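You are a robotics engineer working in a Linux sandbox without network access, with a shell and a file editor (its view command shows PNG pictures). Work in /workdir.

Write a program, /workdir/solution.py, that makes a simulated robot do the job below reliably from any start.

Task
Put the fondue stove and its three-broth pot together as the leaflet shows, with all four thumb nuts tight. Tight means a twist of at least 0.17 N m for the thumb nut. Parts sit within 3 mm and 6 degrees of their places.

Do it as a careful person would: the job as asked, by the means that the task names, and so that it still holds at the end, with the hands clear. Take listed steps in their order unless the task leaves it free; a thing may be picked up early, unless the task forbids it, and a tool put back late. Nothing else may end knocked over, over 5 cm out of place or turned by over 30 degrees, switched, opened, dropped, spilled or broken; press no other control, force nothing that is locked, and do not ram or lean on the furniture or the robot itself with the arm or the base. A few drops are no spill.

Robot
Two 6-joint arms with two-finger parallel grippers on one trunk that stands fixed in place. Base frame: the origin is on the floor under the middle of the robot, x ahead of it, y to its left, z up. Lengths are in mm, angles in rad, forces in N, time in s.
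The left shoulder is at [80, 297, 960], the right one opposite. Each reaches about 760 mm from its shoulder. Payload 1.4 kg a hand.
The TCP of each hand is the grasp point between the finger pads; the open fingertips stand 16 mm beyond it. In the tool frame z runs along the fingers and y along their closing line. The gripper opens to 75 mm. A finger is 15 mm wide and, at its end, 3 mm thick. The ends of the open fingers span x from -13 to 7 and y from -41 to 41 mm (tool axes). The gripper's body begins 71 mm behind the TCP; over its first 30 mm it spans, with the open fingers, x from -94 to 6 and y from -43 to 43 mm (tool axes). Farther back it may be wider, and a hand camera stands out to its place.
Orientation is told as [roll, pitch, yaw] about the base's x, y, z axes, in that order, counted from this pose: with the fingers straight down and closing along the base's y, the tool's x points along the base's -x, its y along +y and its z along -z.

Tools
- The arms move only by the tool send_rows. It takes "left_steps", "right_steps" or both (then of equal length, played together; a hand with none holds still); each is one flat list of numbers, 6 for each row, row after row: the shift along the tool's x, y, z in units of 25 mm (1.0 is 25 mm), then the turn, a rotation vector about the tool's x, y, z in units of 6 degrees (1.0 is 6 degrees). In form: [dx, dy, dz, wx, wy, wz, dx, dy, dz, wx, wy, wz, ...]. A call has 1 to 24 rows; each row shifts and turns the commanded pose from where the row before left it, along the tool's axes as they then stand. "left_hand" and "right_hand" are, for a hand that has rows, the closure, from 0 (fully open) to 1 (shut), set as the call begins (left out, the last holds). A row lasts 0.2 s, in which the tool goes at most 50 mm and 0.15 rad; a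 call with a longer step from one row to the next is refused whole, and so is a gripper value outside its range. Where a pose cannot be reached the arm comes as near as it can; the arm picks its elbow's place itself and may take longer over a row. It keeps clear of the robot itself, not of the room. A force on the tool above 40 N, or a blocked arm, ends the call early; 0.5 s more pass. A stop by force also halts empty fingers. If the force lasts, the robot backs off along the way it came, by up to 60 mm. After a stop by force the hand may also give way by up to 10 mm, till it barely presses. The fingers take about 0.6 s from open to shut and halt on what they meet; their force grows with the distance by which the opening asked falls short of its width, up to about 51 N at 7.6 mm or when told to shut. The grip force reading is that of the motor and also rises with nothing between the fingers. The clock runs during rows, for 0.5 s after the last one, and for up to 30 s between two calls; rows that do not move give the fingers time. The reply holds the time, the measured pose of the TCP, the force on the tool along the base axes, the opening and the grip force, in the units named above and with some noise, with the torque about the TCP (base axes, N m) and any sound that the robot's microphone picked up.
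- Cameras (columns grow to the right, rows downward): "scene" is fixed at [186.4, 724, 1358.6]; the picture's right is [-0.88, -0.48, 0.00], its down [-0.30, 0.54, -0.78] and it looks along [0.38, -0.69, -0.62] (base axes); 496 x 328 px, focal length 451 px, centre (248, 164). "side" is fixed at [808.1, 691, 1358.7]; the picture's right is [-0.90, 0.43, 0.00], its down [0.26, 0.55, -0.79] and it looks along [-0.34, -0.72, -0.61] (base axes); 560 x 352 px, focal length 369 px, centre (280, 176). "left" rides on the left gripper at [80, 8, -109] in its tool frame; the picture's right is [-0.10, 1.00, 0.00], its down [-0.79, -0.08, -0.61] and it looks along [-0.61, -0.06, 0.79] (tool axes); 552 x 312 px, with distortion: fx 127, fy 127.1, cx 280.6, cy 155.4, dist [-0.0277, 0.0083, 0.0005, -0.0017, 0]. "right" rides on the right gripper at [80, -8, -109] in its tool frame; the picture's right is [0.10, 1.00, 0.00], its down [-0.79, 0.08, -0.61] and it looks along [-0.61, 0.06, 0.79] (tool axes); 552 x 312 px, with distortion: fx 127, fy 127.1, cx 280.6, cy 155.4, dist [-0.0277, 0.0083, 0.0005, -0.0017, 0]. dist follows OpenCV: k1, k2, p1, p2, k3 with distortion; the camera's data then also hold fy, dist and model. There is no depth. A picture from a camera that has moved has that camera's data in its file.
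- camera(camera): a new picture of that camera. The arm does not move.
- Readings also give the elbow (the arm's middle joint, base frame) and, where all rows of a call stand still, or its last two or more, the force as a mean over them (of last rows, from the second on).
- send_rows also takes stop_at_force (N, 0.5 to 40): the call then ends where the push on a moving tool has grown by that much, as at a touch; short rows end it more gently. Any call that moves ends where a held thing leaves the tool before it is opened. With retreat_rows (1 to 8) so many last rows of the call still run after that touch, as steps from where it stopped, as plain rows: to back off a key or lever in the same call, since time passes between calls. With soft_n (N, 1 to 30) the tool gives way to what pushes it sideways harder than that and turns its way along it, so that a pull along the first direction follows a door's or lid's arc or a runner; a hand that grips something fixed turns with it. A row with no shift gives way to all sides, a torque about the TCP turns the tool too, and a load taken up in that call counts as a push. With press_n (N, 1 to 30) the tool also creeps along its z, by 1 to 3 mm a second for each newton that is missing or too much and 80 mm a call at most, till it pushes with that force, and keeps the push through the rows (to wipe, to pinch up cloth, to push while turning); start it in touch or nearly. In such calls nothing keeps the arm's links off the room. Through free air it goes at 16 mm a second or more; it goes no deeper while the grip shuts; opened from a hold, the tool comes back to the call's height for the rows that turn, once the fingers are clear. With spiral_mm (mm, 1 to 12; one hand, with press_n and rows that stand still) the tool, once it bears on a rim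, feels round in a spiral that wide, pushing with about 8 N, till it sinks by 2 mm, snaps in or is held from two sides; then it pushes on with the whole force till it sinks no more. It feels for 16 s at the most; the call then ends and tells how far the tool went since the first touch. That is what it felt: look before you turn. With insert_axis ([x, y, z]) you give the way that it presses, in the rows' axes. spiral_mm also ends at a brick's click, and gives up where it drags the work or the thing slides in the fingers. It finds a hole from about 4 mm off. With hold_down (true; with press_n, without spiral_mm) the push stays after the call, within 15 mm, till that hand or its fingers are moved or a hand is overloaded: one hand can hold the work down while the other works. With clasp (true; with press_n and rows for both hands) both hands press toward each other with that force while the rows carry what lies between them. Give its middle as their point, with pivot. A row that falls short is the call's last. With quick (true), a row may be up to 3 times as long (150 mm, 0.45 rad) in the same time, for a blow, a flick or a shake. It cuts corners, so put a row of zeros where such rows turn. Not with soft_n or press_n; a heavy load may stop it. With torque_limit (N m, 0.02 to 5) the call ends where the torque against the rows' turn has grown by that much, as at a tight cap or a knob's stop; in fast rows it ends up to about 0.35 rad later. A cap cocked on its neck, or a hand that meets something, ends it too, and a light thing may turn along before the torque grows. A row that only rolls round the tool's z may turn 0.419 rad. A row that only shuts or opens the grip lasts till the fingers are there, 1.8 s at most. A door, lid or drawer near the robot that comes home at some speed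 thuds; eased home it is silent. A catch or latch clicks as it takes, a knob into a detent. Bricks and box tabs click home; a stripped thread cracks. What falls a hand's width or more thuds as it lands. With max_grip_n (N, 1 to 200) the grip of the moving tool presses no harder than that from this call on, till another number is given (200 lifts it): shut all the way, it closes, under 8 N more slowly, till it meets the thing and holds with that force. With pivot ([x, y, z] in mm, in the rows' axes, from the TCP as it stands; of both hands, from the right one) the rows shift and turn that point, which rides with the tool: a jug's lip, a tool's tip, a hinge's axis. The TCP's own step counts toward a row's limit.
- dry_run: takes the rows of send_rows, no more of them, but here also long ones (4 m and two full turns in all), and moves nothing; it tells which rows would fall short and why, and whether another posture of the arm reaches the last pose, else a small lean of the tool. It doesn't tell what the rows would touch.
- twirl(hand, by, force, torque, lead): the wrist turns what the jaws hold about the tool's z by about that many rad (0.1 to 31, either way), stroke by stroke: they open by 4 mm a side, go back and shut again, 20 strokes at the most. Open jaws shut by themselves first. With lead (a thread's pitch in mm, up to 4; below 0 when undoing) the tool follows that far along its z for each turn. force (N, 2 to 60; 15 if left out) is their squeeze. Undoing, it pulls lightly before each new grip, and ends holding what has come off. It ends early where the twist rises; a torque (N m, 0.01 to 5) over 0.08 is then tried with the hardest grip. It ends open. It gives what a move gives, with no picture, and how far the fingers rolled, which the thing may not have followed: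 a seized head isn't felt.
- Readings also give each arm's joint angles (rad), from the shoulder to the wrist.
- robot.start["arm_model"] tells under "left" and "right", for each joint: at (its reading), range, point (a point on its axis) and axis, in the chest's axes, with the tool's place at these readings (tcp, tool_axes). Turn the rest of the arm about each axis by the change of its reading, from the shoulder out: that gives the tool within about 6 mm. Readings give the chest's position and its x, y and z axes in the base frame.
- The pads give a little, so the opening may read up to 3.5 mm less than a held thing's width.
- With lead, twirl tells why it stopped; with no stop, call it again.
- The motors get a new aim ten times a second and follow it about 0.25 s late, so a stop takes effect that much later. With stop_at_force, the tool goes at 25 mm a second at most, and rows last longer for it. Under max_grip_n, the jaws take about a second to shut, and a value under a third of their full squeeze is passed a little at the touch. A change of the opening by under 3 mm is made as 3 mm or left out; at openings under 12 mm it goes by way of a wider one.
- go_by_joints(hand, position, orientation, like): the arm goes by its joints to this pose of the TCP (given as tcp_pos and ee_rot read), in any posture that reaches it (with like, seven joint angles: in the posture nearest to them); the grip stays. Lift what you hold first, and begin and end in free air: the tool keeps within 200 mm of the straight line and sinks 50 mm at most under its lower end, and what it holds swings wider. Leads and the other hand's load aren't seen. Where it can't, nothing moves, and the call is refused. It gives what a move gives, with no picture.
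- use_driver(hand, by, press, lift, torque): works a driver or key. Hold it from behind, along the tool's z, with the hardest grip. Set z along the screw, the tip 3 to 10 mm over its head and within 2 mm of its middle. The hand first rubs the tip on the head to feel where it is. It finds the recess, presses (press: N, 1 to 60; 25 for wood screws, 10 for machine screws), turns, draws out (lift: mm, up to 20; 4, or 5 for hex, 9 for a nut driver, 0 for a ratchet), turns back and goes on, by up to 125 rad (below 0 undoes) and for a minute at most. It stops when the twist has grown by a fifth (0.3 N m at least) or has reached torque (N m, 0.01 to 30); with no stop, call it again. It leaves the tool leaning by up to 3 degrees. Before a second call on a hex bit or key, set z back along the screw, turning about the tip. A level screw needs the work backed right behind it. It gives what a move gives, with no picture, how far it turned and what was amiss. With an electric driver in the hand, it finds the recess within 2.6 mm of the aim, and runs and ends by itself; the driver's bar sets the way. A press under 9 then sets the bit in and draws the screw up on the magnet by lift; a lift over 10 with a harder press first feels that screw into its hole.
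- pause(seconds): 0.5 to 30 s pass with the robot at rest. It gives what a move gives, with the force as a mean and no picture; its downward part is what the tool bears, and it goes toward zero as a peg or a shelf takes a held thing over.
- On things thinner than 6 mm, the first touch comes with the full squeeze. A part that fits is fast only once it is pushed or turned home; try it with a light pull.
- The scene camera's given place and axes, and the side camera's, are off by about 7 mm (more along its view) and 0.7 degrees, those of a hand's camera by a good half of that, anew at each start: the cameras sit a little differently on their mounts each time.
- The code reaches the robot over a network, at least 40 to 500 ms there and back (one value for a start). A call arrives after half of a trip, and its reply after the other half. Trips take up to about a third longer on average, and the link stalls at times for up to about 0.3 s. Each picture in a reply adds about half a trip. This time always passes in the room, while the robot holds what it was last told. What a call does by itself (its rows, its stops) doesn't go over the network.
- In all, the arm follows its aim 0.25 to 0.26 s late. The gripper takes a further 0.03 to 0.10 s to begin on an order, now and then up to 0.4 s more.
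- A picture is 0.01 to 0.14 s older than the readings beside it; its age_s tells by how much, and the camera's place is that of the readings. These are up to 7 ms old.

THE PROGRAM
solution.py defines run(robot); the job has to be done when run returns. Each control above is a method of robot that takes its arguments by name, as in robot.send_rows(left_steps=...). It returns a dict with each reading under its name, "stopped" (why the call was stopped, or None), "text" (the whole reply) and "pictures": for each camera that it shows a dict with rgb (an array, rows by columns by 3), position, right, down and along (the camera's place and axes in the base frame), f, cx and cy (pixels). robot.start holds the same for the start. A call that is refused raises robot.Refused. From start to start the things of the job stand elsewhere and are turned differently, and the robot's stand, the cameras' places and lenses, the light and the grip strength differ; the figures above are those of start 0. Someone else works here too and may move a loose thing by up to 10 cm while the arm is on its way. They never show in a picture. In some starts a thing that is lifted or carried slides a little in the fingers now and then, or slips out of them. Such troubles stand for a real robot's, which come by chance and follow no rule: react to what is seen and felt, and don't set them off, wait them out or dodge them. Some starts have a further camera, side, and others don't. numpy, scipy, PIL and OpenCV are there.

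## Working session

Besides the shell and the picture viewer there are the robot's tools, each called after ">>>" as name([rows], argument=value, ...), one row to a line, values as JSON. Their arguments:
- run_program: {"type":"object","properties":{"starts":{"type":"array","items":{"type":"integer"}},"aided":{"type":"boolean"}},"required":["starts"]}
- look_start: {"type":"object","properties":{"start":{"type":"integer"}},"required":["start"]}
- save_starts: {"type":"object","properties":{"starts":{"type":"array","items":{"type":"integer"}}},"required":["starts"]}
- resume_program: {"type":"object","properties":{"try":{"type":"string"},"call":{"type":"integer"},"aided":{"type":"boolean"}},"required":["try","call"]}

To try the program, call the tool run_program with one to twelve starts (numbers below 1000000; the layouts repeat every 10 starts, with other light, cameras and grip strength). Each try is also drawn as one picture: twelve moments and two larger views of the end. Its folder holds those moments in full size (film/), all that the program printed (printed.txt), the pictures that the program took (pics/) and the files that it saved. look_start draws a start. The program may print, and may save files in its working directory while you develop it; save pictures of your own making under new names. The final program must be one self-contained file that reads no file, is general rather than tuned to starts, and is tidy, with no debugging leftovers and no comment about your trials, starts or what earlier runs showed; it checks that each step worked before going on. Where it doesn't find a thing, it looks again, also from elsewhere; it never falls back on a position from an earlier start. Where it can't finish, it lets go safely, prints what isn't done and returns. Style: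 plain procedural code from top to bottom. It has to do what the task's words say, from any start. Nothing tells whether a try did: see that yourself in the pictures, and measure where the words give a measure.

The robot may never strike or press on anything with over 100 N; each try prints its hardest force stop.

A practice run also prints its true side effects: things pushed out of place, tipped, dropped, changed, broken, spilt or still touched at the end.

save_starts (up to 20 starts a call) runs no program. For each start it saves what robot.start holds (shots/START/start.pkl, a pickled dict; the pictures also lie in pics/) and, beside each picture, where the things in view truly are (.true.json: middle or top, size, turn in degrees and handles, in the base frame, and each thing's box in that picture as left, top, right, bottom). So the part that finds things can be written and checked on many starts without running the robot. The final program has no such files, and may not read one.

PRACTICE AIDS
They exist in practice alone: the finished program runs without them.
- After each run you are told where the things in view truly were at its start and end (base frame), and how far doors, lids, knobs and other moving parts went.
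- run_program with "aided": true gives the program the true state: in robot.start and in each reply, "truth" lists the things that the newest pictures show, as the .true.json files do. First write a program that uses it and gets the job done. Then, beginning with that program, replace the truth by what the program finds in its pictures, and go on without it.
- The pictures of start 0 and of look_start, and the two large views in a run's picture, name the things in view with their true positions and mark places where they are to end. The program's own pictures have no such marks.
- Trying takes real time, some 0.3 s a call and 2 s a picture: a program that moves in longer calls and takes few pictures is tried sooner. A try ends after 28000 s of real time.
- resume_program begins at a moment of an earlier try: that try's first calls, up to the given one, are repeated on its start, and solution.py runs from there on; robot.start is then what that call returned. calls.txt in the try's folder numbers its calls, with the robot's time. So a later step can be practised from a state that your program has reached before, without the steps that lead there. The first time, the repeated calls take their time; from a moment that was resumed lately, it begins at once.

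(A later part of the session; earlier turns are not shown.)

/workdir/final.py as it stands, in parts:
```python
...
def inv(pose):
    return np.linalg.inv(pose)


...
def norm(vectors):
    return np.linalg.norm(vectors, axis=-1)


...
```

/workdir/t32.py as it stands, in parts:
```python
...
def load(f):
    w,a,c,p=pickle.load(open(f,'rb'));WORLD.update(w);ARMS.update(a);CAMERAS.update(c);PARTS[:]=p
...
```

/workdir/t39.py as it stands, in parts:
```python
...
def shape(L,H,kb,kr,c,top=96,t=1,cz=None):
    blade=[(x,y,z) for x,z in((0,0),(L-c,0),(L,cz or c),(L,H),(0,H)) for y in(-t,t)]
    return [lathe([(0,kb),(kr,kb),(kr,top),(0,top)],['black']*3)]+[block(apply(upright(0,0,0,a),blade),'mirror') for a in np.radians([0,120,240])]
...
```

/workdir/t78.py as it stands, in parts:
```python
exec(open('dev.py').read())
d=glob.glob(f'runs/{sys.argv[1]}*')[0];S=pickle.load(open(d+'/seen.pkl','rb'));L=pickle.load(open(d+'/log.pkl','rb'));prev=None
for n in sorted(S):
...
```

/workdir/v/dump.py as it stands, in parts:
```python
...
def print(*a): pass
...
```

>>> run_program(starts=[130,131,132,133,134,135,136,137,138,139])

```text
start 130: the program ran to its end; ended at 2439 s after 1397 calls; force stops 0; side effects: none; picture: runs/031_start130/film.png
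truly, at the start (base frame, mm): steel drip dish middle [661.0, 322.0, 750.0], turned 44.0 degrees; black burner cup middle [381.0, -110.0, 754.0], turned -90.0 degrees; blue fuel tin middle [309.0, -24.0, 759.0], turned 147.0 degrees; brass flame cover middle [391.0, 14.0, 749.0], turned -92.0 degrees; snuffer lid middle [375.0, 148.0, 751.0], turned -119.0 degrees; wooden leg middle [472.0, 276.0, 780.0], turned 106.0 degrees; wooden leg middle [423.0, 356.0, 780.0], turned -14.0 degrees; wooden leg middle [390.0, -49.0, 780.0], turned -88.0 degrees; wooden leg middle [362.0, 268.0, 780.0], turned 123.0 degrees; black support ring middle [637.0, 149.0, 745.0], turned 84.0 degrees; red enamel pot middle [590.0, -267.0, 785.0], turned -89.0 degrees; three-way divider middle [410.0, -416.0, 788.0], turned -95.0 degrees; splash guard middle [407.0, -236.0, 751.0], turned -97.0 degrees; thumb nut middle [424.0, 223.0, 746.0], turned -33.0 degrees; thumb nut middle [450.0, 79.0, 746.0], turned -178.0 degrees; thumb nut middle [490.0, 128.0, 746.0], turned 77.0 degrees
truly, at the end (base frame, mm): steel drip dish middle [549.0, -48.0, 762.0], turned -48.0 degrees; black burner cup middle [550.0, -49.0, 770.0], turned -128.0 degrees; blue fuel tin middle [549.0, -48.0, 779.0], turned 117.0 degrees; brass flame cover middle [548.0, -48.0, 793.0], turned -32.0 degrees; snuffer lid middle [549.0, -49.0, 810.0], turned -137.0 degrees; wooden leg middle [481.0, 19.0, 798.0], turned 28.0 degrees; wooden leg middle [482.0, -115.0, 798.0], turned -117.0 degrees; wooden leg middle [616.0, 18.0, 798.0], turned -48.0 degrees; wooden leg middle [616.0, -115.0, 798.0], turned 47.0 degrees; black support ring middle [548.0, -48.0, 843.0], turned 90.0 degrees; red enamel pot middle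 [550.0, -48.0, 885.0], turned -90.0 degrees; three-way divider middle [541.0, -35.0, 900.0], turned 30.0 degrees; splash guard middle [549.0, -49.0, 934.0], turned -150.0 degrees; thumb nut middle [482.0, -115.0, 854.0], turned -121.0 degrees; thumb nut middle [616.0, 19.0, 854.0], turned -177.0 degrees; thumb nut middle [482.0, 19.0, 854.0], turned 18.0 degrees
Trouble with the nut: the fingers don't get round a nut
Trouble with the pot: the pot is turned too far
The stove is put together.

start 131: the program ran to its end; ended at 2185 s after 1350 calls; force stops 0; side effects: none; picture: runs/031_start131/film.png
truly, at the start (base frame, mm): steel drip dish middle [706.0, 379.0, 750.0], turned -95.0 degrees; black burner cup middle [435.0, -58.0, 754.0], turned -85.0 degrees; blue fuel tin middle [414.0, 35.0, 759.0], turned -111.0 degrees; brass flame cover middle [425.0, 131.0, 749.0], turned -98.0 degrees; snuffer lid middle [535.0, 259.0, 751.0], turned 82.0 degrees; wooden leg middle [459.0, 360.0, 780.0], turned -118.0 degrees; wooden leg middle [506.0, 407.0, 780.0], turned 105.0 degrees; wooden leg middle [516.0, 141.0, 780.0], turned -1.0 degrees; wooden leg middle [475.0, 202.0, 780.0], turned -37.0 degrees; black support ring middle [686.0, 198.0, 745.0], turned -79.0 degrees; red enamel pot middle [641.0, -247.0, 785.0], turned -90.0 degrees; three-way divider middle [398.0, -353.0, 788.0], turned 18.0 degrees; splash guard middle [449.0, -195.0, 751.0], turned -94.0 degrees; thumb nut middle [390.0, 435.0, 746.0], turned -101.0 degrees; thumb nut middle [506.0, 353.0, 746.0], turned 13.0 degrees; thumb nut middle [577.0, 326.0, 746.0], turned 120.0 degrees
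truly, at the end (base frame, mm): steel drip dish middle [565.0, -7.0, 762.0], turned -137.0 degrees; black burner cup middle [564.0, -6.0, 770.0], turned -66.0 degrees; blue fuel tin middle [565.0, -6.0, 779.0], turned -142.0 degrees; brass flame cover middle [565.0, -6.0, 793.0], turned -148.0 degrees; snuffer lid middle [566.0, -7.0, 810.0], turned 83.0 degrees; wooden leg middle [500.0, 61.0, 798.0], turned -110.0 degrees; wooden leg middle [498.0, -73.0, 798.0], turned 26.0 degrees; wooden leg middle [631.0, -75.0, 798.0], turned -8.0 degrees; wooden leg middle [634.0, 59.0, 798.0], turned -78.0 degrees; black support ring middle [566.0, -7.0, 843.0], turned -91.0 degrees; red enamel pot middle [567.0, -7.0, 885.0], turned -90.0 degrees; three-way divider middle [558.0, -21.0, 900.0], turned 149.0 degrees; splash guard middle [567.0, -6.0, 934.0], turned -159.0 degrees; thumb nut middle [498.0, -73.0, 854.0], turned 130.0 degrees; thumb nut middle [632.0, -75.0, 854.0], turned -124.0 degrees; thumb nut middle [500.0, 61.0, 854.0], turned 53.0 degrees
Trouble with the nut: the nut was not where it had been
The stove is put together.

start 132: the program ran to its end; ended at 2359 s after 1529 calls; force stops 0; side effects: st nut on the floor; picture: runs/031_start132/film.png
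truly, at the start (base frame, mm): steel drip dish middle [714.0, 367.0, 750.0], turned -32.0 degrees; black burner cup middle [495.0, 14.0, 754.0], turned 86.0 degrees; blue fuel tin middle [414.0, -11.0, 759.0], turned 9.0 degrees; brass flame cover middle [481.0, 112.0, 749.0], turned -90.0 degrees; snuffer lid middle [443.0, 187.0, 751.0], turned 104.0 degrees; wooden leg middle [567.0, 223.0, 780.0], turned 97.0 degrees; wooden leg middle [418.0, 120.0, 780.0], turned -118.0 degrees; wooden leg middle [582.0, 383.0, 780.0], turned -51.0 degrees; wooden leg middle [534.0, 327.0, 780.0], turned 111.0 degrees; black support ring middle [699.0, 201.0, 745.0], turned -90.0 degrees; red enamel pot middle [755.0, -246.0, 785.0], turned -83.0 degrees; three-way divider middle [588.0, -380.0, 788.0], turned 109.0 degrees; splash guard middle [546.0, -207.0, 751.0], turned -100.0 degrees; thumb nut middle [495.0, 426.0, 746.0], turned -32.0 degrees; thumb nut middle [438.0, 300.0, 746.0], turned -87.0 degrees; thumb nut middle [499.0, 279.0, 746.0], turned -75.0 degrees
truly, at the end (base frame, mm): steel drip dish middle [621.0, -8.0, 762.0], turned -103.0 degrees; black burner cup middle [621.0, -7.0, 770.0], turned 47.0 degrees; blue fuel tin middle [620.0, -8.0, 779.0], turned -7.0 degrees; brass flame cover middle [621.0, -8.0, 793.0], turned -127.0 degrees; snuffer lid middle [620.0, -8.0, 810.0], turned 109.0 degrees; wooden leg middle [687.0, 59.0, 798.0], turned 45.0 degrees; wooden leg middle [689.0, -75.0, 798.0], turned 160.0 degrees; wooden leg middle [554.0, -76.0, 798.0], turned -129.0 degrees; wooden leg middle [554.0, 58.0, 798.0], turned 39.0 degrees; black support ring middle [622.0, -8.0, 843.0], turned -90.0 degrees; red enamel pot middle [755.0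, -246.0, 785.0], turned -83.0 degrees; three-way divider middle [588.0, -380.0, 788.0], turned 109.0 degrees; splash guard middle [546.0, -207.0, 751.0], turned -100.0 degrees; thumb nut middle [688.0, 59.0, 854.0], turned -89.0 degrees; thumb nut middle [689.0, -75.0, 854.0], turned -180.0 degrees; thumb nut middle [554.0, 58.0, 854.0], turned -150.0 degrees
Trouble with the nut: a part slipped out of the left hand
Trouble with the nut: a part slipped out of the right hand
Trouble with the nut: the nut doesn't sit in its place
Trouble with the nut: a part slipped out of the right hand
Trouble with the nut: no grip takes the nut to its place
Trouble with the nut: no grip takes the nut to its place
Trouble with the nut: no grip takes the nut to its place
Trouble with the nut: no grip takes the nut to its place
Trouble with the nut: no grip takes the nut to its place
Trouble with the nut: no grip takes the nut to its place
Trouble with the nut: no grip takes the nut to its place
Trouble with the nut: no grip takes the nut to its place
Trouble with the nut: no grip takes the nut to its place
Trouble with the nut: no grip takes the nut to its place
Trouble with the nut: no grip takes the nut to its place
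Trouble with the nut: no grip takes the nut to its place
Not done: nut, pot, divider, guard

start 133: the program ran to its end; ended at 2720 s after 1711 calls; force stops 0; side effects: none; picture: runs/031_start133/film.png
truly, at the start (base frame, mm): steel drip dish middle [734.0, 280.0, 750.0], turned 174.0 degrees; black burner cup middle [485.0, -135.0, 754.0], turned -72.0 degrees; blue fuel tin middle [479.0, -19.0, 759.0], turned 108.0 degrees; brass flame cover middle [474.0, 89.0, 749.0], turned 136.0 degrees; snuffer lid middle [426.0, 185.0, 751.0], turned -15.0 degrees; wooden leg middle [507.0, 279.0, 780.0], turned -25.0 degrees; wooden leg middle [556.0, 318.0, 780.0], turned 57.0 degrees; wooden leg middle [636.0, 224.0, 780.0], turned -152.0 degrees; wooden leg middle [547.0, 229.0, 780.0], turned 160.0 degrees; black support ring middle [685.0, 101.0, 745.0], turned -85.0 degrees; red enamel pot middle [714.0, -343.0, 785.0], turned -70.0 degrees; three-way divider middle [510.0, -443.0, 788.0], turned -1.0 degrees; splash guard middle [509.0, -286.0, 751.0], turned -86.0 degrees; thumb nut middle [463.0, 325.0, 746.0], turned 8.0 degrees; thumb nut middle [526.0, 165.0, 746.0], turned 173.0 degrees; thumb nut middle [555.0, 83.0, 746.0], turned -26.0 degrees
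truly, at the end (base frame, mm): steel drip dish middle [611.0, -104.0, 762.0], turned -153.0 degrees; black burner cup middle [612.0, -104.0, 770.0], turned -34.0 degrees; blue fuel tin middle [612.0, -104.0, 779.0], turned 136.0 degrees; brass flame cover middle [612.0, -104.0, 793.0], turned 115.0 degrees; snuffer lid middle [612.0, -103.0, 810.0], turned -26.0 degrees; wooden leg middle [678.0, -36.0, 798.0], turned -96.0 degrees; wooden leg middle [543.0, -37.0, 798.0], turned -14.0 degrees; wooden leg middle [545.0, -172.0, 798.0], turned -162.0 degrees; wooden leg middle [679.0, -170.0, 798.0], turned 134.0 degrees; black support ring middle [611.0, -104.0, 843.0], turned -89.0 degrees; red enamel pot middle [611.0, -102.0, 885.0], turned -90.0 degrees; three-way divider middle [602.0, -89.0, 900.0], turned 29.0 degrees; splash guard middle [612.0, -102.0, 934.0], turned -96.0 degrees; thumb nut middle [678.0, -36.0, 854.0], turned -61.0 degrees; thumb nut middle [544.0, -37.0, 854.0], turned 125.0 degrees; thumb nut middle [679.0, -169.0, 854.0], turned -37.0 degrees
Trouble with the nut: a part slipped out of the right hand
Trouble with the guard: the guard has moved
The stove is put together.

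start 134: the program ran to its end; ended at 1150 s after 527 calls; force stops 0; side effects: none; picture: runs/031_start134/film.png
truly, at the start (base frame, mm): steel drip dish middle [709.0, 278.0, 750.0], turned -140.0 degrees; black burner cup middle [446.0, -154.0, 754.0], turned 151.0 degrees; blue fuel tin middle [418.0, -66.0, 759.0], turned -93.0 degrees; brass flame cover middle [417.0, 43.0, 749.0], turned 143.0 degrees; snuffer lid middle [507.0, 316.0, 751.0], turned -3.0 degrees; wooden leg middle [509.0, 64.0, 780.0], turned 66.0 degrees; wooden leg middle [518.0, 115.0, 780.0], turned -93.0 degrees; wooden leg middle [403.0, 246.0, 780.0], turned -168.0 degrees; wooden leg middle [447.0, 313.0, 780.0], turned -31.0 degrees; black support ring middle [678.0, 98.0, 745.0], turned -81.0 degrees; red enamel pot middle [666.0, -355.0, 785.0], turned 96.0 degrees; three-way divider middle [468.0, -453.0, 788.0], turned 88.0 degrees; splash guard middle [497.0, -296.0, 751.0], turned -89.0 degrees; thumb nut middle [400.0, 332.0, 746.0], turned 149.0 degrees; thumb nut middle [384.0, 149.0, 746.0], turned -81.0 degrees; thumb nut middle [531.0, 165.0, 746.0], turned -5.0 degrees
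truly, at the end (base frame, mm): steel drip dish middle [571.0, -120.0, 762.0], turned -168.0 degrees; black burner cup middle [570.0, -120.0, 770.0], turned -155.0 degrees; blue fuel tin middle [569.0, -119.0, 779.0], turned -120.0 degrees; brass flame cover middle [570.0, -120.0, 793.0], turned 115.0 degrees; snuffer lid middle [569.0, -119.0, 810.0], turned -100.0 degrees; wooden leg middle [638.0, -52.0, 798.0], turned 34.0 degrees; wooden leg middle [639.0, -186.0, 798.0], turned -112.0 degrees; wooden leg middle [713.0, -63.0, 750.0], turned -94.0 degrees; wooden leg middle [504.0, -52.0, 798.0], turned -118.0 degrees; black support ring middle [678.0, 98.0, 745.0], turned -81.0 degrees; red enamel pot middle [666.0, -355.0, 785.0], turned 96.0 degrees; three-way divider middle [468.0, -453.0, 788.0], turned 88.0 degrees; splash guard middle [497.0, -296.0, 751.0], turned -89.0 degrees; thumb nut middle [400.0, 332.0, 746.0], turned 149.0 degrees; thumb nut middle [384.0, 149.0, 746.0], turned -81.0 degrees; thumb nut middle [531.0, 165.0, 746.0], turned -5.0 degrees
Trouble with the leg: the leg doesn't sit in its place
Trouble with the leg: no grip takes the leg to its place
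Trouble with the leg: no grip takes the leg to its place
Trouble with the leg: no grip takes the leg to its place
Trouble with the leg: no grip takes the leg to its place
Trouble with the leg: no grip takes the leg to its place
Trouble with the leg: no grip takes the leg to its place
Trouble with the leg: no grip takes the leg to its place
Trouble with the leg: no grip takes the leg to its place
Trouble with the leg: no grip takes the leg to its place
Trouble with the leg: no grip takes the leg to its place
Trouble with the leg: no grip takes the leg to its place
Trouble with the leg: no grip takes the leg to its place
Trouble with the leg: no grip takes the leg to its place
Trouble with the leg: no grip takes the leg to its place
Not done: leg, ring, nut, nut, nut, nut, pot, divider, guard

start 135: the program ran to its end; ended at 2186 s after 1144 calls; force stops 0; side effects: none; picture: runs/031_start135/film.png
truly, at the start (base frame, mm): steel drip dish middle [635.0, 243.0, 750.0], turned -175.0 degrees; black burner cup middle [442.0, -219.0, 754.0], turned 155.0 degrees; blue fuel tin middle [501.0, 93.0, 759.0], turned 24.0 degrees; brass flame cover middle [504.0, 9.0, 749.0], turned -103.0 degrees; snuffer lid middle [416.0, 78.0, 751.0], turned -92.0 degrees; wooden leg middle [421.0, 154.0, 780.0], turned -40.0 degrees; wooden leg middle [511.0, 230.0, 780.0], turned -72.0 degrees; wooden leg middle [381.0, 212.0, 780.0], turned -160.0 degrees; wooden leg middle [597.0, 160.0, 780.0], turned 16.0 degrees; black support ring middle [662.0, 46.0, 745.0], turned -90.0 degrees; red enamel pot middle [682.0, -437.0, 785.0], turned 92.0 degrees; three-way divider middle [494.0, -532.0, 788.0], turned -87.0 degrees; splash guard middle [507.0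, -364.0, 751.0], turned 4.0 degrees; thumb nut middle [430.0, 223.0, 746.0], turned -164.0 degrees; thumb nut middle [368.0, -152.0, 746.0], turned -163.0 degrees; thumb nut middle [363.0, 2.0, 746.0], turned 66.0 degrees
truly, at the end (base frame, mm): steel drip dish middle [567.0, -170.0, 762.0], turned -113.0 degrees; black burner cup middle [568.0, -170.0, 770.0], turned 85.0 degrees; blue fuel tin middle [568.0, -170.0, 779.0], turned -41.0 degrees; brass flame cover middle [568.0, -170.0, 793.0], turned -111.0 degrees; snuffer lid middle [568.0, -170.0, 810.0], turned 178.0 degrees; wooden leg middle [631.0, -100.0, 798.0], turned -68.0 degrees; wooden leg middle [497.0, -105.0, 798.0], turned -152.0 degrees; wooden leg middle [637.0, -233.0, 798.0], turned 173.0 degrees; wooden leg middle [504.0, -239.0, 798.0], turned 20.0 degrees; black support ring middle [566.0, -170.0, 843.0], turned -87.0 degrees; red enamel pot middle [682.0, -437.0, 785.0], turned 92.0 degrees; three-way divider middle [494.0, -532.0, 788.0], turned -87.0 degrees; splash guard middle [510.0, -371.0, 751.0], turned 2.0 degrees; thumb nut middle [546.0, -274.0, 752.0], turned -63.0 degrees; thumb nut middle [637.0, -233.0, 854.0], turned 91.0 degrees; thumb nut middle [631.0, -99.0, 854.0], turned 51.0 degrees
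Trouble with the cup: the cup was not where it had been
Trouble with the nut: the nut doesn't sit in its place
Trouble with the nut: the grip on the nut is not right
Trouble with the nut: the grip on the nut is not right
Trouble with the nut: the nut has moved
Trouble with the nut: no grip takes the nut to its place
Trouble with the nut: no grip takes the nut to its place
Trouble with the nut: no grip takes the nut to its place
Trouble with the nut: no grip takes the nut to its place
Trouble with the nut: no grip takes the nut to its place
Trouble with the nut: no grip takes the nut to its place
Trouble with the nut: no grip takes the nut to its place
Trouble with the nut: no grip takes the nut to its place
Trouble with the nut: no grip takes the nut to its place
Trouble with the nut: no grip takes the nut to its place
Not done: nut, pot, divider, guard

start 136: the program ran to its end; ended at 2660 s after 1288 calls; force stops 0; side effects: none; picture: runs/031_start136/film.png
truly, at the start (base frame, mm): steel drip dish middle [577.0, 315.0, 750.0], turned 117.0 degrees; black burner cup middle [347.0, -124.0, 754.0], turned -80.0 degrees; blue fuel tin middle [325.0, -11.0, 759.0], turned -124.0 degrees; brass flame cover middle [423.0, 300.0, 749.0], turned 11.0 degrees; snuffer lid middle [309.0, 161.0, 751.0], turned -79.0 degrees; wooden leg middle [372.0, 201.0, 780.0], turned 23.0 degrees; wooden leg middle [429.0, 228.0, 780.0], turned -112.0 degrees; wooden leg middle [376.0, 83.0, 780.0], turned 104.0 degrees; wooden leg middle [373.0, 147.0, 780.0], turned 142.0 degrees; black support ring middle [598.0, 145.0, 745.0], turned -88.0 degrees; red enamel pot middle [583.0, -242.0, 785.0], turned -3.0 degrees; three-way divider middle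 [305.0, -435.0, 788.0], turned 104.0 degrees; splash guard middle [362.0, -246.0, 751.0], turned -90.0 degrees; thumb nut middle [303.0, 356.0, 746.0], turned -45.0 degrees; thumb nut middle [388.0, 367.0, 746.0], turned 45.0 degrees; thumb nut middle [455.0, 178.0, 746.0], turned 86.0 degrees
truly, at the end (base frame, mm): steel drip dish middle [498.0, -48.0, 762.0], turned 48.0 degrees; black burner cup middle [498.0, -49.0, 770.0], turned -180.0 degrees; blue fuel tin middle [498.0, -49.0, 779.0], turned 168.0 degrees; brass flame cover middle [498.0, -48.0, 793.0], turned -18.0 degrees; snuffer lid middle [498.0, -48.0, 810.0], turned -71.0 degrees; wooden leg middle [431.0, -116.0, 798.0], turned 35.0 degrees; wooden leg middle [431.0, 18.0, 798.0], turned 176.0 degrees; wooden leg middle [566.0, 19.0, 798.0], turned 41.0 degrees; wooden leg middle [566.0, -115.0, 798.0], turned 49.0 degrees; black support ring middle [498.0, -49.0, 843.0], turned -90.0 degrees; red enamel pot middle [498.0, -48.0, 885.0], turned 88.0 degrees; three-way divider middle [512.0, -48.0, 900.0], turned -91.0 degrees; splash guard middle [498.0, -47.0, 934.0], turned -140.0 degrees; thumb nut middle [432.0, -116.0, 854.0], turned -180.0 degrees; thumb nut middle [431.0, 18.0, 854.0], turned -17.0 degrees; thumb nut middle [566.0, -115.0, 854.0], turned 15.0 degrees
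Trouble with the nut: the fingers don't get round a nut
Trouble with the pot: stopped in row 16 (right hand): the arm was blocked (forearm on something outside); the commanded pose is now the measured one
Trouble with the divider: stopped in row 7 (right hand): the arm was blocked (forearm on something outside); the commanded pose is now the measured one
The stove is put together.

start 137: the program ran to its end; ended at 2291 s after 1449 calls; force stops 0; side effects: none; picture: runs/031_start137/film.png
truly, at the start (base frame, mm): steel drip dish middle [742.0, 328.0, 750.0], turned 112.0 degrees; black burner cup middle [441.0, -103.0, 754.0], turned -94.0 degrees; blue fuel tin middle [531.0, 147.0, 759.0], turned 105.0 degrees; brass flame cover middle [438.0, 32.0, 749.0], turned 7.0 degrees; snuffer lid middle [417.0, 135.0, 751.0], turned -75.0 degrees; wooden leg middle [553.0, 372.0, 780.0], turned 166.0 degrees; wooden leg middle [529.0, 253.0, 780.0], turned -50.0 degrees; wooden leg middle [462.0, 295.0, 780.0], turned -140.0 degrees; wooden leg middle [406.0, 338.0, 780.0], turned 118.0 degrees; black support ring middle [683.0, 143.0, 745.0], turned -96.0 degrees; red enamel pot middle [717.0, -310.0, 785.0], turned -91.0 degrees; three-way divider middle [463.0, -397.0, 788.0], turned -88.0 degrees; splash guard middle [459.0, -232.0, 751.0], turned -85.0 degrees; thumb nut middle [492.0, 366.0, 746.0], turned -151.0 degrees; thumb nut middle [429.0, 232.0, 746.0], turned 4.0 degrees; thumb nut middle [593.0, 327.0, 746.0], turned 103.0 degrees
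truly, at the end (base frame, mm): steel drip dish middle [570.0, -34.0, 762.0], turned 73.0 degrees; black burner cup middle [570.0, -33.0, 770.0], turned -74.0 degrees; blue fuel tin middle [571.0, -33.0, 779.0], turned 104.0 degrees; brass flame cover middle [571.0, -34.0, 793.0], turned 36.0 degrees; snuffer lid middle [571.0, -34.0, 810.0], turned -86.0 degrees; wooden leg middle [503.0, -101.0, 798.0], turned 80.0 degrees; wooden leg middle [638.0, -101.0, 798.0], turned -57.0 degrees; wooden leg middle [637.0, 33.0, 798.0], turned 149.0 degrees; wooden leg middle [504.0, 33.0, 798.0], turned 6.0 degrees; black support ring middle [571.0, -34.0, 843.0], turned -90.0 degrees; red enamel pot middle [571.0, -35.0, 885.0], turned -93.0 degrees; three-way divider middle [562.0, -21.0, 900.0], turned 29.0 degrees; splash guard middle [571.0, -35.0, 934.0], turned -136.0 degrees; thumb nut middle [503.0, 33.0, 854.0], turned 158.0 degrees; thumb nut middle [637.0, -101.0, 854.0], turned -56.0 degrees; thumb nut middle [503.0, -101.0, 854.0], turned 29.0 degrees
Trouble with the nut: the fingers don't get round the nut
Trouble with the nut: the fingers don't get round the nut
The stove is put together.

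start 138: the program ran to its end; ended at 2899 s after 1520 calls; force stops 0; side effects: none; picture: runs/031_start138/film.png
truly, at the start (base frame, mm): steel drip dish middle [787.0, 295.0, 750.0], turned 12.0 degrees; black burner cup middle [428.0, -116.0, 754.0], turned 69.0 degrees; blue fuel tin middle [437.0, -22.0, 759.0], turned 110.0 degrees; brass flame cover middle [431.0, 62.0, 749.0], turned -90.0 degrees; snuffer lid middle [483.0, 282.0, 751.0], turned -47.0 degrees; wooden leg middle [555.0, 271.0, 780.0], turned -43.0 degrees; wooden leg middle [416.0, 304.0, 780.0], turned -163.0 degrees; wooden leg middle [664.0, 292.0, 780.0], turned -82.0 degrees; wooden leg middle [417.0, 189.0, 780.0], turned 123.0 degrees; black support ring middle [708.0, 136.0, 745.0], turned 178.0 degrees; red enamel pot middle [705.0, -261.0, 785.0], turned -89.0 degrees; three-way divider middle [500.0, -401.0, 788.0], turned -62.0 degrees; splash guard middle [471.0, -245.0, 751.0], turned -90.0 degrees; thumb nut middle [512.0, 109.0, 746.0], turned -42.0 degrees; thumb nut middle [606.0, 299.0, 746.0], turned 69.0 degrees; thumb nut middle [411.0, 122.0, 746.0], turned 95.0 degrees
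truly, at the end (base frame, mm): steel drip dish middle [560.0, -42.0, 762.0], turned -6.0 degrees; black burner cup middle [560.0, -42.0, 770.0], turned 121.0 degrees; blue fuel tin middle [560.0, -42.0, 779.0], turned 120.0 degrees; brass flame cover middle [561.0, -42.0, 793.0], turned -49.0 degrees; snuffer lid middle [561.0, -43.0, 810.0], turned -86.0 degrees; wooden leg middle [627.0, 26.0, 798.0], turned -74.0 degrees; wooden leg middle [493.0, -108.0, 798.0], turned 120.0 degrees; wooden leg middle [493.0, 25.0, 798.0], turned -80.0 degrees; wooden leg middle [628.0, -108.0, 798.0], turned 86.0 degrees; black support ring middle [560.0, -41.0, 843.0], turned -179.0 degrees; red enamel pot middle [561.0, -41.0, 885.0], turned -87.0 degrees; three-way divider middle [552.0, -28.0, 900.0], turned 31.0 degrees; splash guard middle [562.0, -41.0, 934.0], turned -139.0 degrees; thumb nut middle [493.0, 25.0, 854.0], turned -95.0 degrees; thumb nut middle [627.0, 26.0, 854.0], turned 30.0 degrees; thumb nut middle [628.0, -108.0, 854.0], turned 95.0 degrees
Trouble with the nut: the nut was not where it had been
The stove is put together.

start 139: the program ran to its end; ended at 2151 s after 1256 calls; force stops 0; side effects: none; picture: runs/031_start139/film.png
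truly, at the start (base frame, mm): steel drip dish middle [515.0, 261.0, 750.0], turned -164.0 degrees; black burner cup middle [307.0, -159.0, 754.0], turned -10.0 degrees; blue fuel tin middle [342.0, -75.0, 759.0], turned -82.0 degrees; brass flame cover middle [293.0, 15.0, 749.0], turned 154.0 degrees; snuffer lid middle [338.0, 107.0, 751.0], turned -111.0 degrees; wooden leg middle [345.0, 232.0, 780.0], turned -97.0 degrees; wooden leg middle [656.0, 265.0, 780.0], turned -107.0 degrees; wooden leg middle [678.0, 219.0, 780.0], turned -113.0 degrees; wooden leg middle [279.0, 321.0, 780.0], turned 148.0 degrees; black support ring middle [536.0, 98.0, 745.0], turned -97.0 degrees; red enamel pot middle [612.0, -405.0, 785.0], turned -85.0 degrees; three-way divider middle [355.0, -451.0, 788.0], turned -107.0 degrees; splash guard middle [337.0, -289.0, 751.0], turned -87.0 degrees; thumb nut middle [403.0, 133.0, 746.0], turned -153.0 degrees; thumb nut middle [338.0, 299.0, 746.0], turned 158.0 degrees; thumb nut middle [400.0, 42.0, 746.0], turned 27.0 degrees
truly, at the end (base frame, mm): steel drip dish middle [500.0, -98.0, 762.0], turned 169.0 degrees; black burner cup middle [500.0, -99.0, 770.0], turned -100.0 degrees; blue fuel tin middle [500.0, -99.0, 779.0], turned -153.0 degrees; brass flame cover middle [500.0, -100.0, 793.0], turned 104.0 degrees; snuffer lid middle [501.0, -100.0, 810.0], turned -130.0 degrees; wooden leg middle [566.0, -31.0, 798.0], turned -137.0 degrees; wooden leg middle [432.0, -31.0, 798.0], turned -86.0 degrees; wooden leg middle [433.0, -166.0, 798.0], turned -159.0 degrees; wooden leg middle [568.0, -165.0, 798.0], turned 118.0 degrees; black support ring middle [500.0, -98.0, 843.0], turned -89.0 degrees; red enamel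 pot middle [500.0, -98.0, 885.0], turned -89.0 degrees; three-way divider middle [515.0, -97.0, 900.0], turned -89.0 degrees; splash guard middle [500.0, -97.0, 934.0], turned -118.0 degrees; thumb nut middle [566.0, -30.0, 854.0], turned 168.0 degrees; thumb nut middle [434.0, -166.0, 854.0], turned 32.0 degrees; thumb nut middle [568.0, -164.0, 854.0], turned -19.0 degrees
Trouble with the pot: a part slipped out of the right hand
Trouble with the divider: a part slipped out of the right hand
Trouble with the divider: a part slipped out of the right hand
The stove is put together.
```

```bash
cd /workdir; ls runs/031_start134 runs/031_start134/film; ls runs/031_start134/pics | wc -l; ls runs/031_start134/pics | tail -5; cat runs/031_start134/pics/$(ls runs/031_start134/pics | grep json | tail -1); tail -70 runs/031_start134/calls.txt | tr '\n' ';'
```

```text
runs/031_start134:
calls.txt
film
film.png
pics
printed.txt
solution.py

runs/031_start134/film:
00_0s.png
01_69s.png
02_97s.png
03_146s.png
04_192s.png
05_270s.png
06_338s.png
07_472s.png
08_591s.png
09_829s.png
10_1001s.png
11_1150s.png
288
559_left.png
561_left.json
561_left.png
566_left.json
566_left.png
{"position": [399.7, 28.7, 880.4], "right": [0.6605, 0.7498, 0.0398], "down": [-0.0225, -0.0333, 0.9992], "along": [0.7505, -0.6608, -0.0052], "f": 127.0, "cx": 280.6, "cy": 155.4, "fy": 127.1, "dist": [-0.0277, 0.0083, 0.0005, -0.0017, 0], "model": "radial", "age_s": 0.093}458 922.7 s send_rows;459 924.0 s send_rows;460 925.3 s send_rows;461 926.6 s send_rows;462 927.9 s send_rows;463 929.2 s send_rows;464 930.6 s send_rows;465 932.0 s send_rows;466 933.4 s send_rows;467 934.7 s send_rows;468 936.0 s send_rows;469 937.3 s send_rows;470 937.7 s camera;471 940.2 s send_rows;472 940.6 s camera;473 943.5 s send_rows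;474 943.9 s camera;475 945.6 s send_rows;476 947.1 s send_rows;477 949.0 s send_rows;478 949.4 s camera;479 955.3 s send_rows;480 959.6 s send_rows;481 960.0 s camera;482 961.9 s send_rows;483 963.2 s send_rows;484 963.5 s camera;485 965.6 s send_rows;486 967.0 s send_rows;487 968.3 s send_rows;488 968.7 s camera;489 970.8 s send_rows;490 971.1 s camera;491 977.9 s send_rows;492 979.0 s send_rows;493 979.4 s camera;494 981.4 s send_rows;495 981.8 s camera;496 983.5 s send_rows;497 984.9 s send_rows;498 986.2 s send_rows;499 987.5 s send_rows;500 988.9 s send_rows;501 990.2 s send_rows;502 991.6 s send_rows;503 992.9 s send_rows;504 994.3 s send_rows;505 995.6 s send_rows;506 996.9 s send_rows;507 998.3 s send_rows;508 998.7 s camera;509 1001.2 s send_rows;510 1001.7 s camera;511 1004.6 s send_rows;512 1005.0 s camera;513 1006.7 s send_rows;514 1008.0 s send_rows;515 1009.3 s send_rows;516 1011.3 s send_rows;517 1011.7 s camera;518 1043.2 s send_rows;519 1044.5 s send_rows;520 1046.5 s send_rows;521 1077.8 s send_rows;522 1079.1 s send_rows;523 1081.0 s send_rows;524 1112.3 s send_rows;525 1113.4 s send_rows;526 1115.3 s send_rows;527 1150.0 s send_rows;
```

View /workdir/runs/031_start134/film.png

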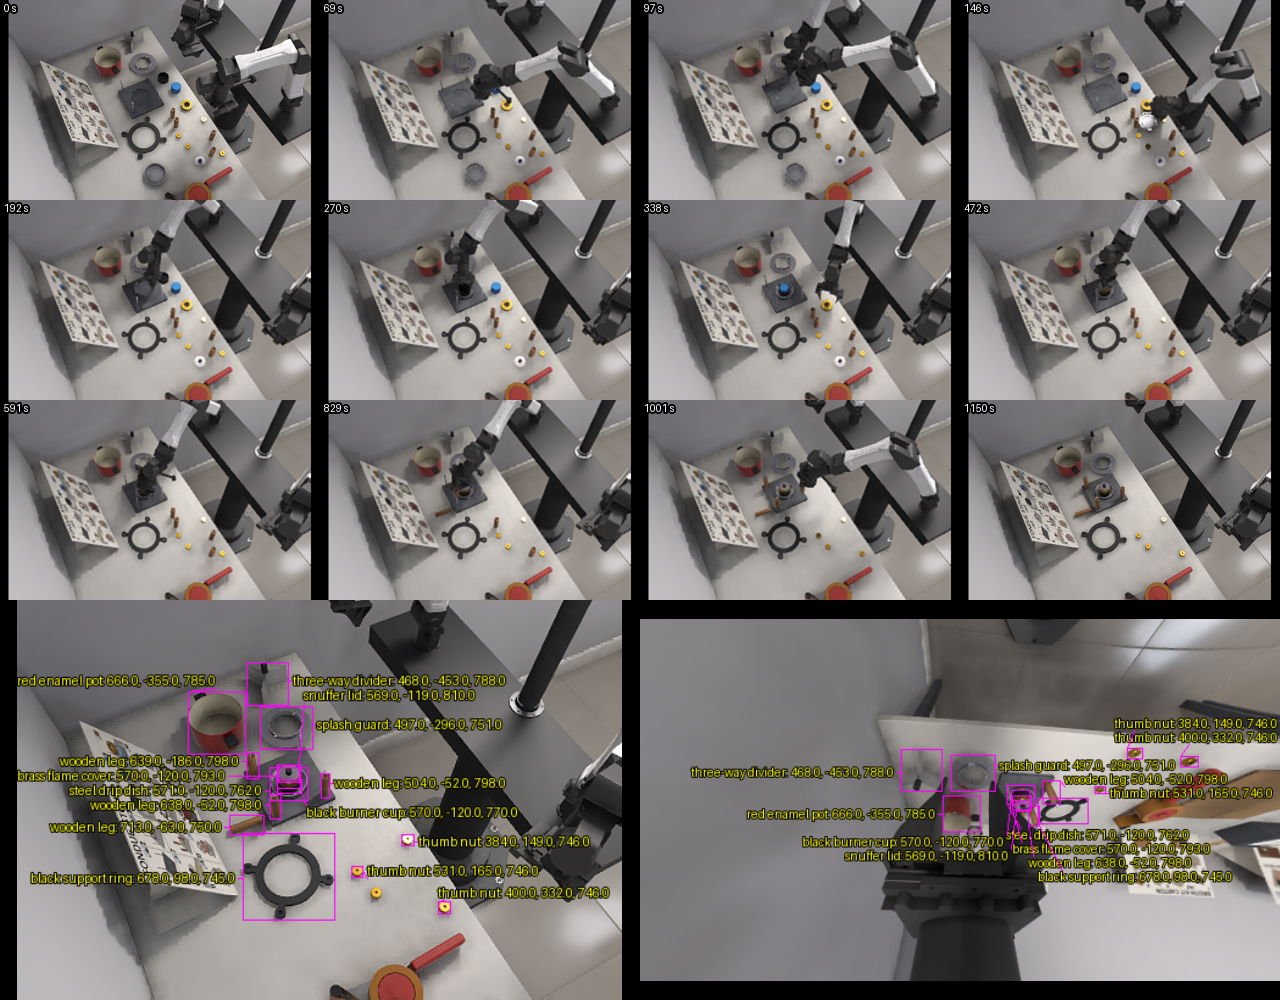

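```bash
cd /workdir; export OMP_NUM_THREADS=1 OPENBLAS_NUM_THREADS=1; cat > pv.py <<'E'
# pv.py run list a b | pv.py run scale cols crop n... : pictures of a run without log, by call number
import sys,glob,os,json,cv2,numpy as np
d=glob.glob(f'runs/{sys.argv[1]}*')[0]
C=[l.split() for l in open(d+'/calls.txt')];cams=[(int(w[0]),w[1]) for w in C if w[3]=='camera']
F=sorted((f for f in glob.glob(d+'/pics/*.png') if not os.path.basename(f).startswith('000_')),key=lambda f:int(os.path.basename(f).split('_')[0]))
assert len(F)==len(cams),(len(F),len(cams))
P={n:(t,f) for (n,t),f in zip(cams,F)}
if sys.argv[2]=='list':
    for n,(t,f) in P.items():
        if int(sys.argv[3])<=n<=int(sys.argv[4]):
            j=json.load(open(f[:-3]+'json'));side=1 if 'left' in f else -1
            A=np.array([j['right'],j['down'],j['along']]).T;M=np.array([[-.1*side,1,0],[-.79,-.08*side,-.61],[-.61,-.06*side,.79]]).T
            R=A@np.linalg.inv(M);p=np.array(j['position'])-R@[80,8*side,-109]
            print(n,t,'LR'[side<0],p.round().astype(int),f'c{np.degrees(np.arctan2(R[1,2]-R[1,0],R[0,2]-R[0,0])):.0f} t{np.degrees(np.arccos(-R[2,2]/np.linalg.norm(R[:,2]))):.0f}',end='; ')
    print()
else:
    s,cols=float(sys.argv[2]),int(sys.argv[3]);l,t,r,b=map(int,sys.argv[4].split(','));ims=[]
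    for a in sys.argv[5:]:
        n=max(k for k in P if k<=int(a));im=cv2.imread(P[n][1])[::-1,::-1][t:b,l:r]
        im=cv2.resize(im,None,fx=s,fy=s,interpolation=cv2.INTER_CUBIC);cv2.putText(im,str(n),(3,14),0,.5,(0,255,255));ims.append(im)
    h,w=ims[0].shape[:2];M=np.zeros((h*-(-len(ims)//cols),w*cols,3),np.uint8)
    for k,i in enumerate(ims): M[k//cols*h:k//cols*h+h,k%cols*w:k%cols*w+w]=i
    cv2.imwrite('v/m.png',M)
E
python pv.py 031_start134 list 230 450
```

```text
231 421.0 L [399  31 796] c-48 t13; 241 434.9 L [398  29 809] c-48 t13; 244 447.6 R [397  34 805] c59 t38; 246 450.4 R [404  26 778] c58 t39; 249 454.1 R [402  26 760] c58 t39; 251 456.6 R [402  25 794] c59 t38; 253 462.5 R [ 571 -121  842] c10 t38; 255 465.0 R [ 567 -124  833] c10 t38; 267 480.3 R [ 569 -122  818] c10 t36; 272 486.9 R [ 569 -119  862] c10 t36; 274 490.7 R [ 523 -171  910] c44 t23; 276 495.2 R [ 504 -113  909] c-5 t23; 279 506.8 L [478 -99 922] c-13 t47; 281 510.5 L [520 -46 922] c-62 t47; 284 523.0 R [ 570 -124  841] c19 t33; 286 525.7 R [ 570 -122  813] c20 t33; 297 541.2 R [ 572 -117  837] c20 t33; 299 545.3 R [ 525 -165  913] c44 t23; 301 549.8 R [ 504 -114  905] c-5 t23; 304 561.3 L [478 -99 920] c-13 t47; 306 565.2 L [520 -47 923] c-62 t47; 309 577.5 R [ 570 -115  842] c-20 t39; 312 581.6 R [ 572 -120  818] c-21 t39; 320 593.5 R [ 568 -121  839] c-20 t38; 322 599.1 R [ 522 -170  908] c44 t28; 324 603.0 R [ 505 -113  904] c-5 t23; 327 614.4 L [479 -93 920] c-13 t47; 329 618.3 L [520 -47 922] c-62 t47; 332 630.8 R [ 575 -128  842] c58 t38; 334 633.4 R [ 572 -123  818] c59 t39; 343 646.4 R [ 571 -122  838] c58 t38; 345 649.8 R [ 523 -168  908] c45 t23; 347 654.3 R [ 504 -115  907] c-6 t23; 350 665.8 L [482 -93 924] c-13 t48; 352 669.6 L [521 -50 917] c-62 t47; 356 685.0 R [406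 244 834] c58 t58; 358 687.4 R [411 250 822] c59 t58; 361 691.2 R [411 248 795] c59 t58; 363 693.6 R [411 250 831] c59 t58; 366 702.6 R [645 -53 934] c10 t59; 370 708.0 R [650 -54 916] c6 t58; 383 724.9 R [658 -47 901] c4 t57; 385 728.1 R [659 -49 868] c5 t59; 390 736.2 R [661 -45 888] c10 t67; 392 740.0 R [ 595 -114  907] c46 t43; 394 744.0 R [567 -62 904] c-2 t43; 396 747.9 R [ 593 -121  905] c46 t43; 398 751.8 R [571 -66 906] c-3 t43; 401 790.3 L [ 396  205 1003] c-14 t28; 404 796.3 R [ 386 -267  996] c14 t22; 406 813.0 R [511  68 832] c49 t57; 408 815.4 R [514  62 821] c48 t58; 411 819.5 R [514  64 791] c48 t58; 413 822.0 R [515  65 826] c48 t59; 415 827.0 R [643 -52 926] c10 t58; 417 829.5 R [646 -54 919] c10 t59; 430 846.0 R [646 -54 897] c10 t56; 432 849.3 R [644 -55 865] c11 t57; 434 853.0 R [644 -52 820] c11 t57; 439 860.3 R [645 -50 859] c10 t58; 441 863.9 R [ 598 -137  907] c44 t43; 443 867.8 R [578 -83 907] c-5 t43; 445 901.5 R [523 112 835] c38 t53; 447 903.8 R [523 113 825] c38 t54; 450 908.2 R [521 114 794] c38 t53; 
```

```bash
cd /workdir; export OMP_NUM_THREADS=1 OPENBLAS_NUM_THREADS=1; python pv.py 031_start134 2.2 3 170,60,420,290 363 366 370 383 385 390 415 417 430; sed -n 364,392p runs/031_start134/calls.txt | tr '\n' ';'
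```

```text
364 700.6 s send_rows;365 702.2 s send_rows;366 702.6 s camera;367 705.0 s send_rows;368 706.4 s send_rows;369 707.6 s send_rows;370 708.0 s camera;371 710.1 s send_rows;372 711.5 s send_rows;373 712.8 s send_rows;374 714.1 s send_rows;375 715.4 s send_rows;376 716.7 s send_rows;377 718.0 s send_rows;378 719.3 s send_rows;379 720.6 s send_rows;380 721.9 s send_rows;381 723.2 s send_rows;382 724.5 s send_rows;383 724.9 s camera;384 727.7 s send_rows;385 728.1 s camera;386 731.2 s send_rows;387 732.6 s send_rows;388 733.9 s send_rows;389 735.8 s send_rows;390 736.2 s camera;391 739.6 s send_rows;392 740.0 s camera;
```

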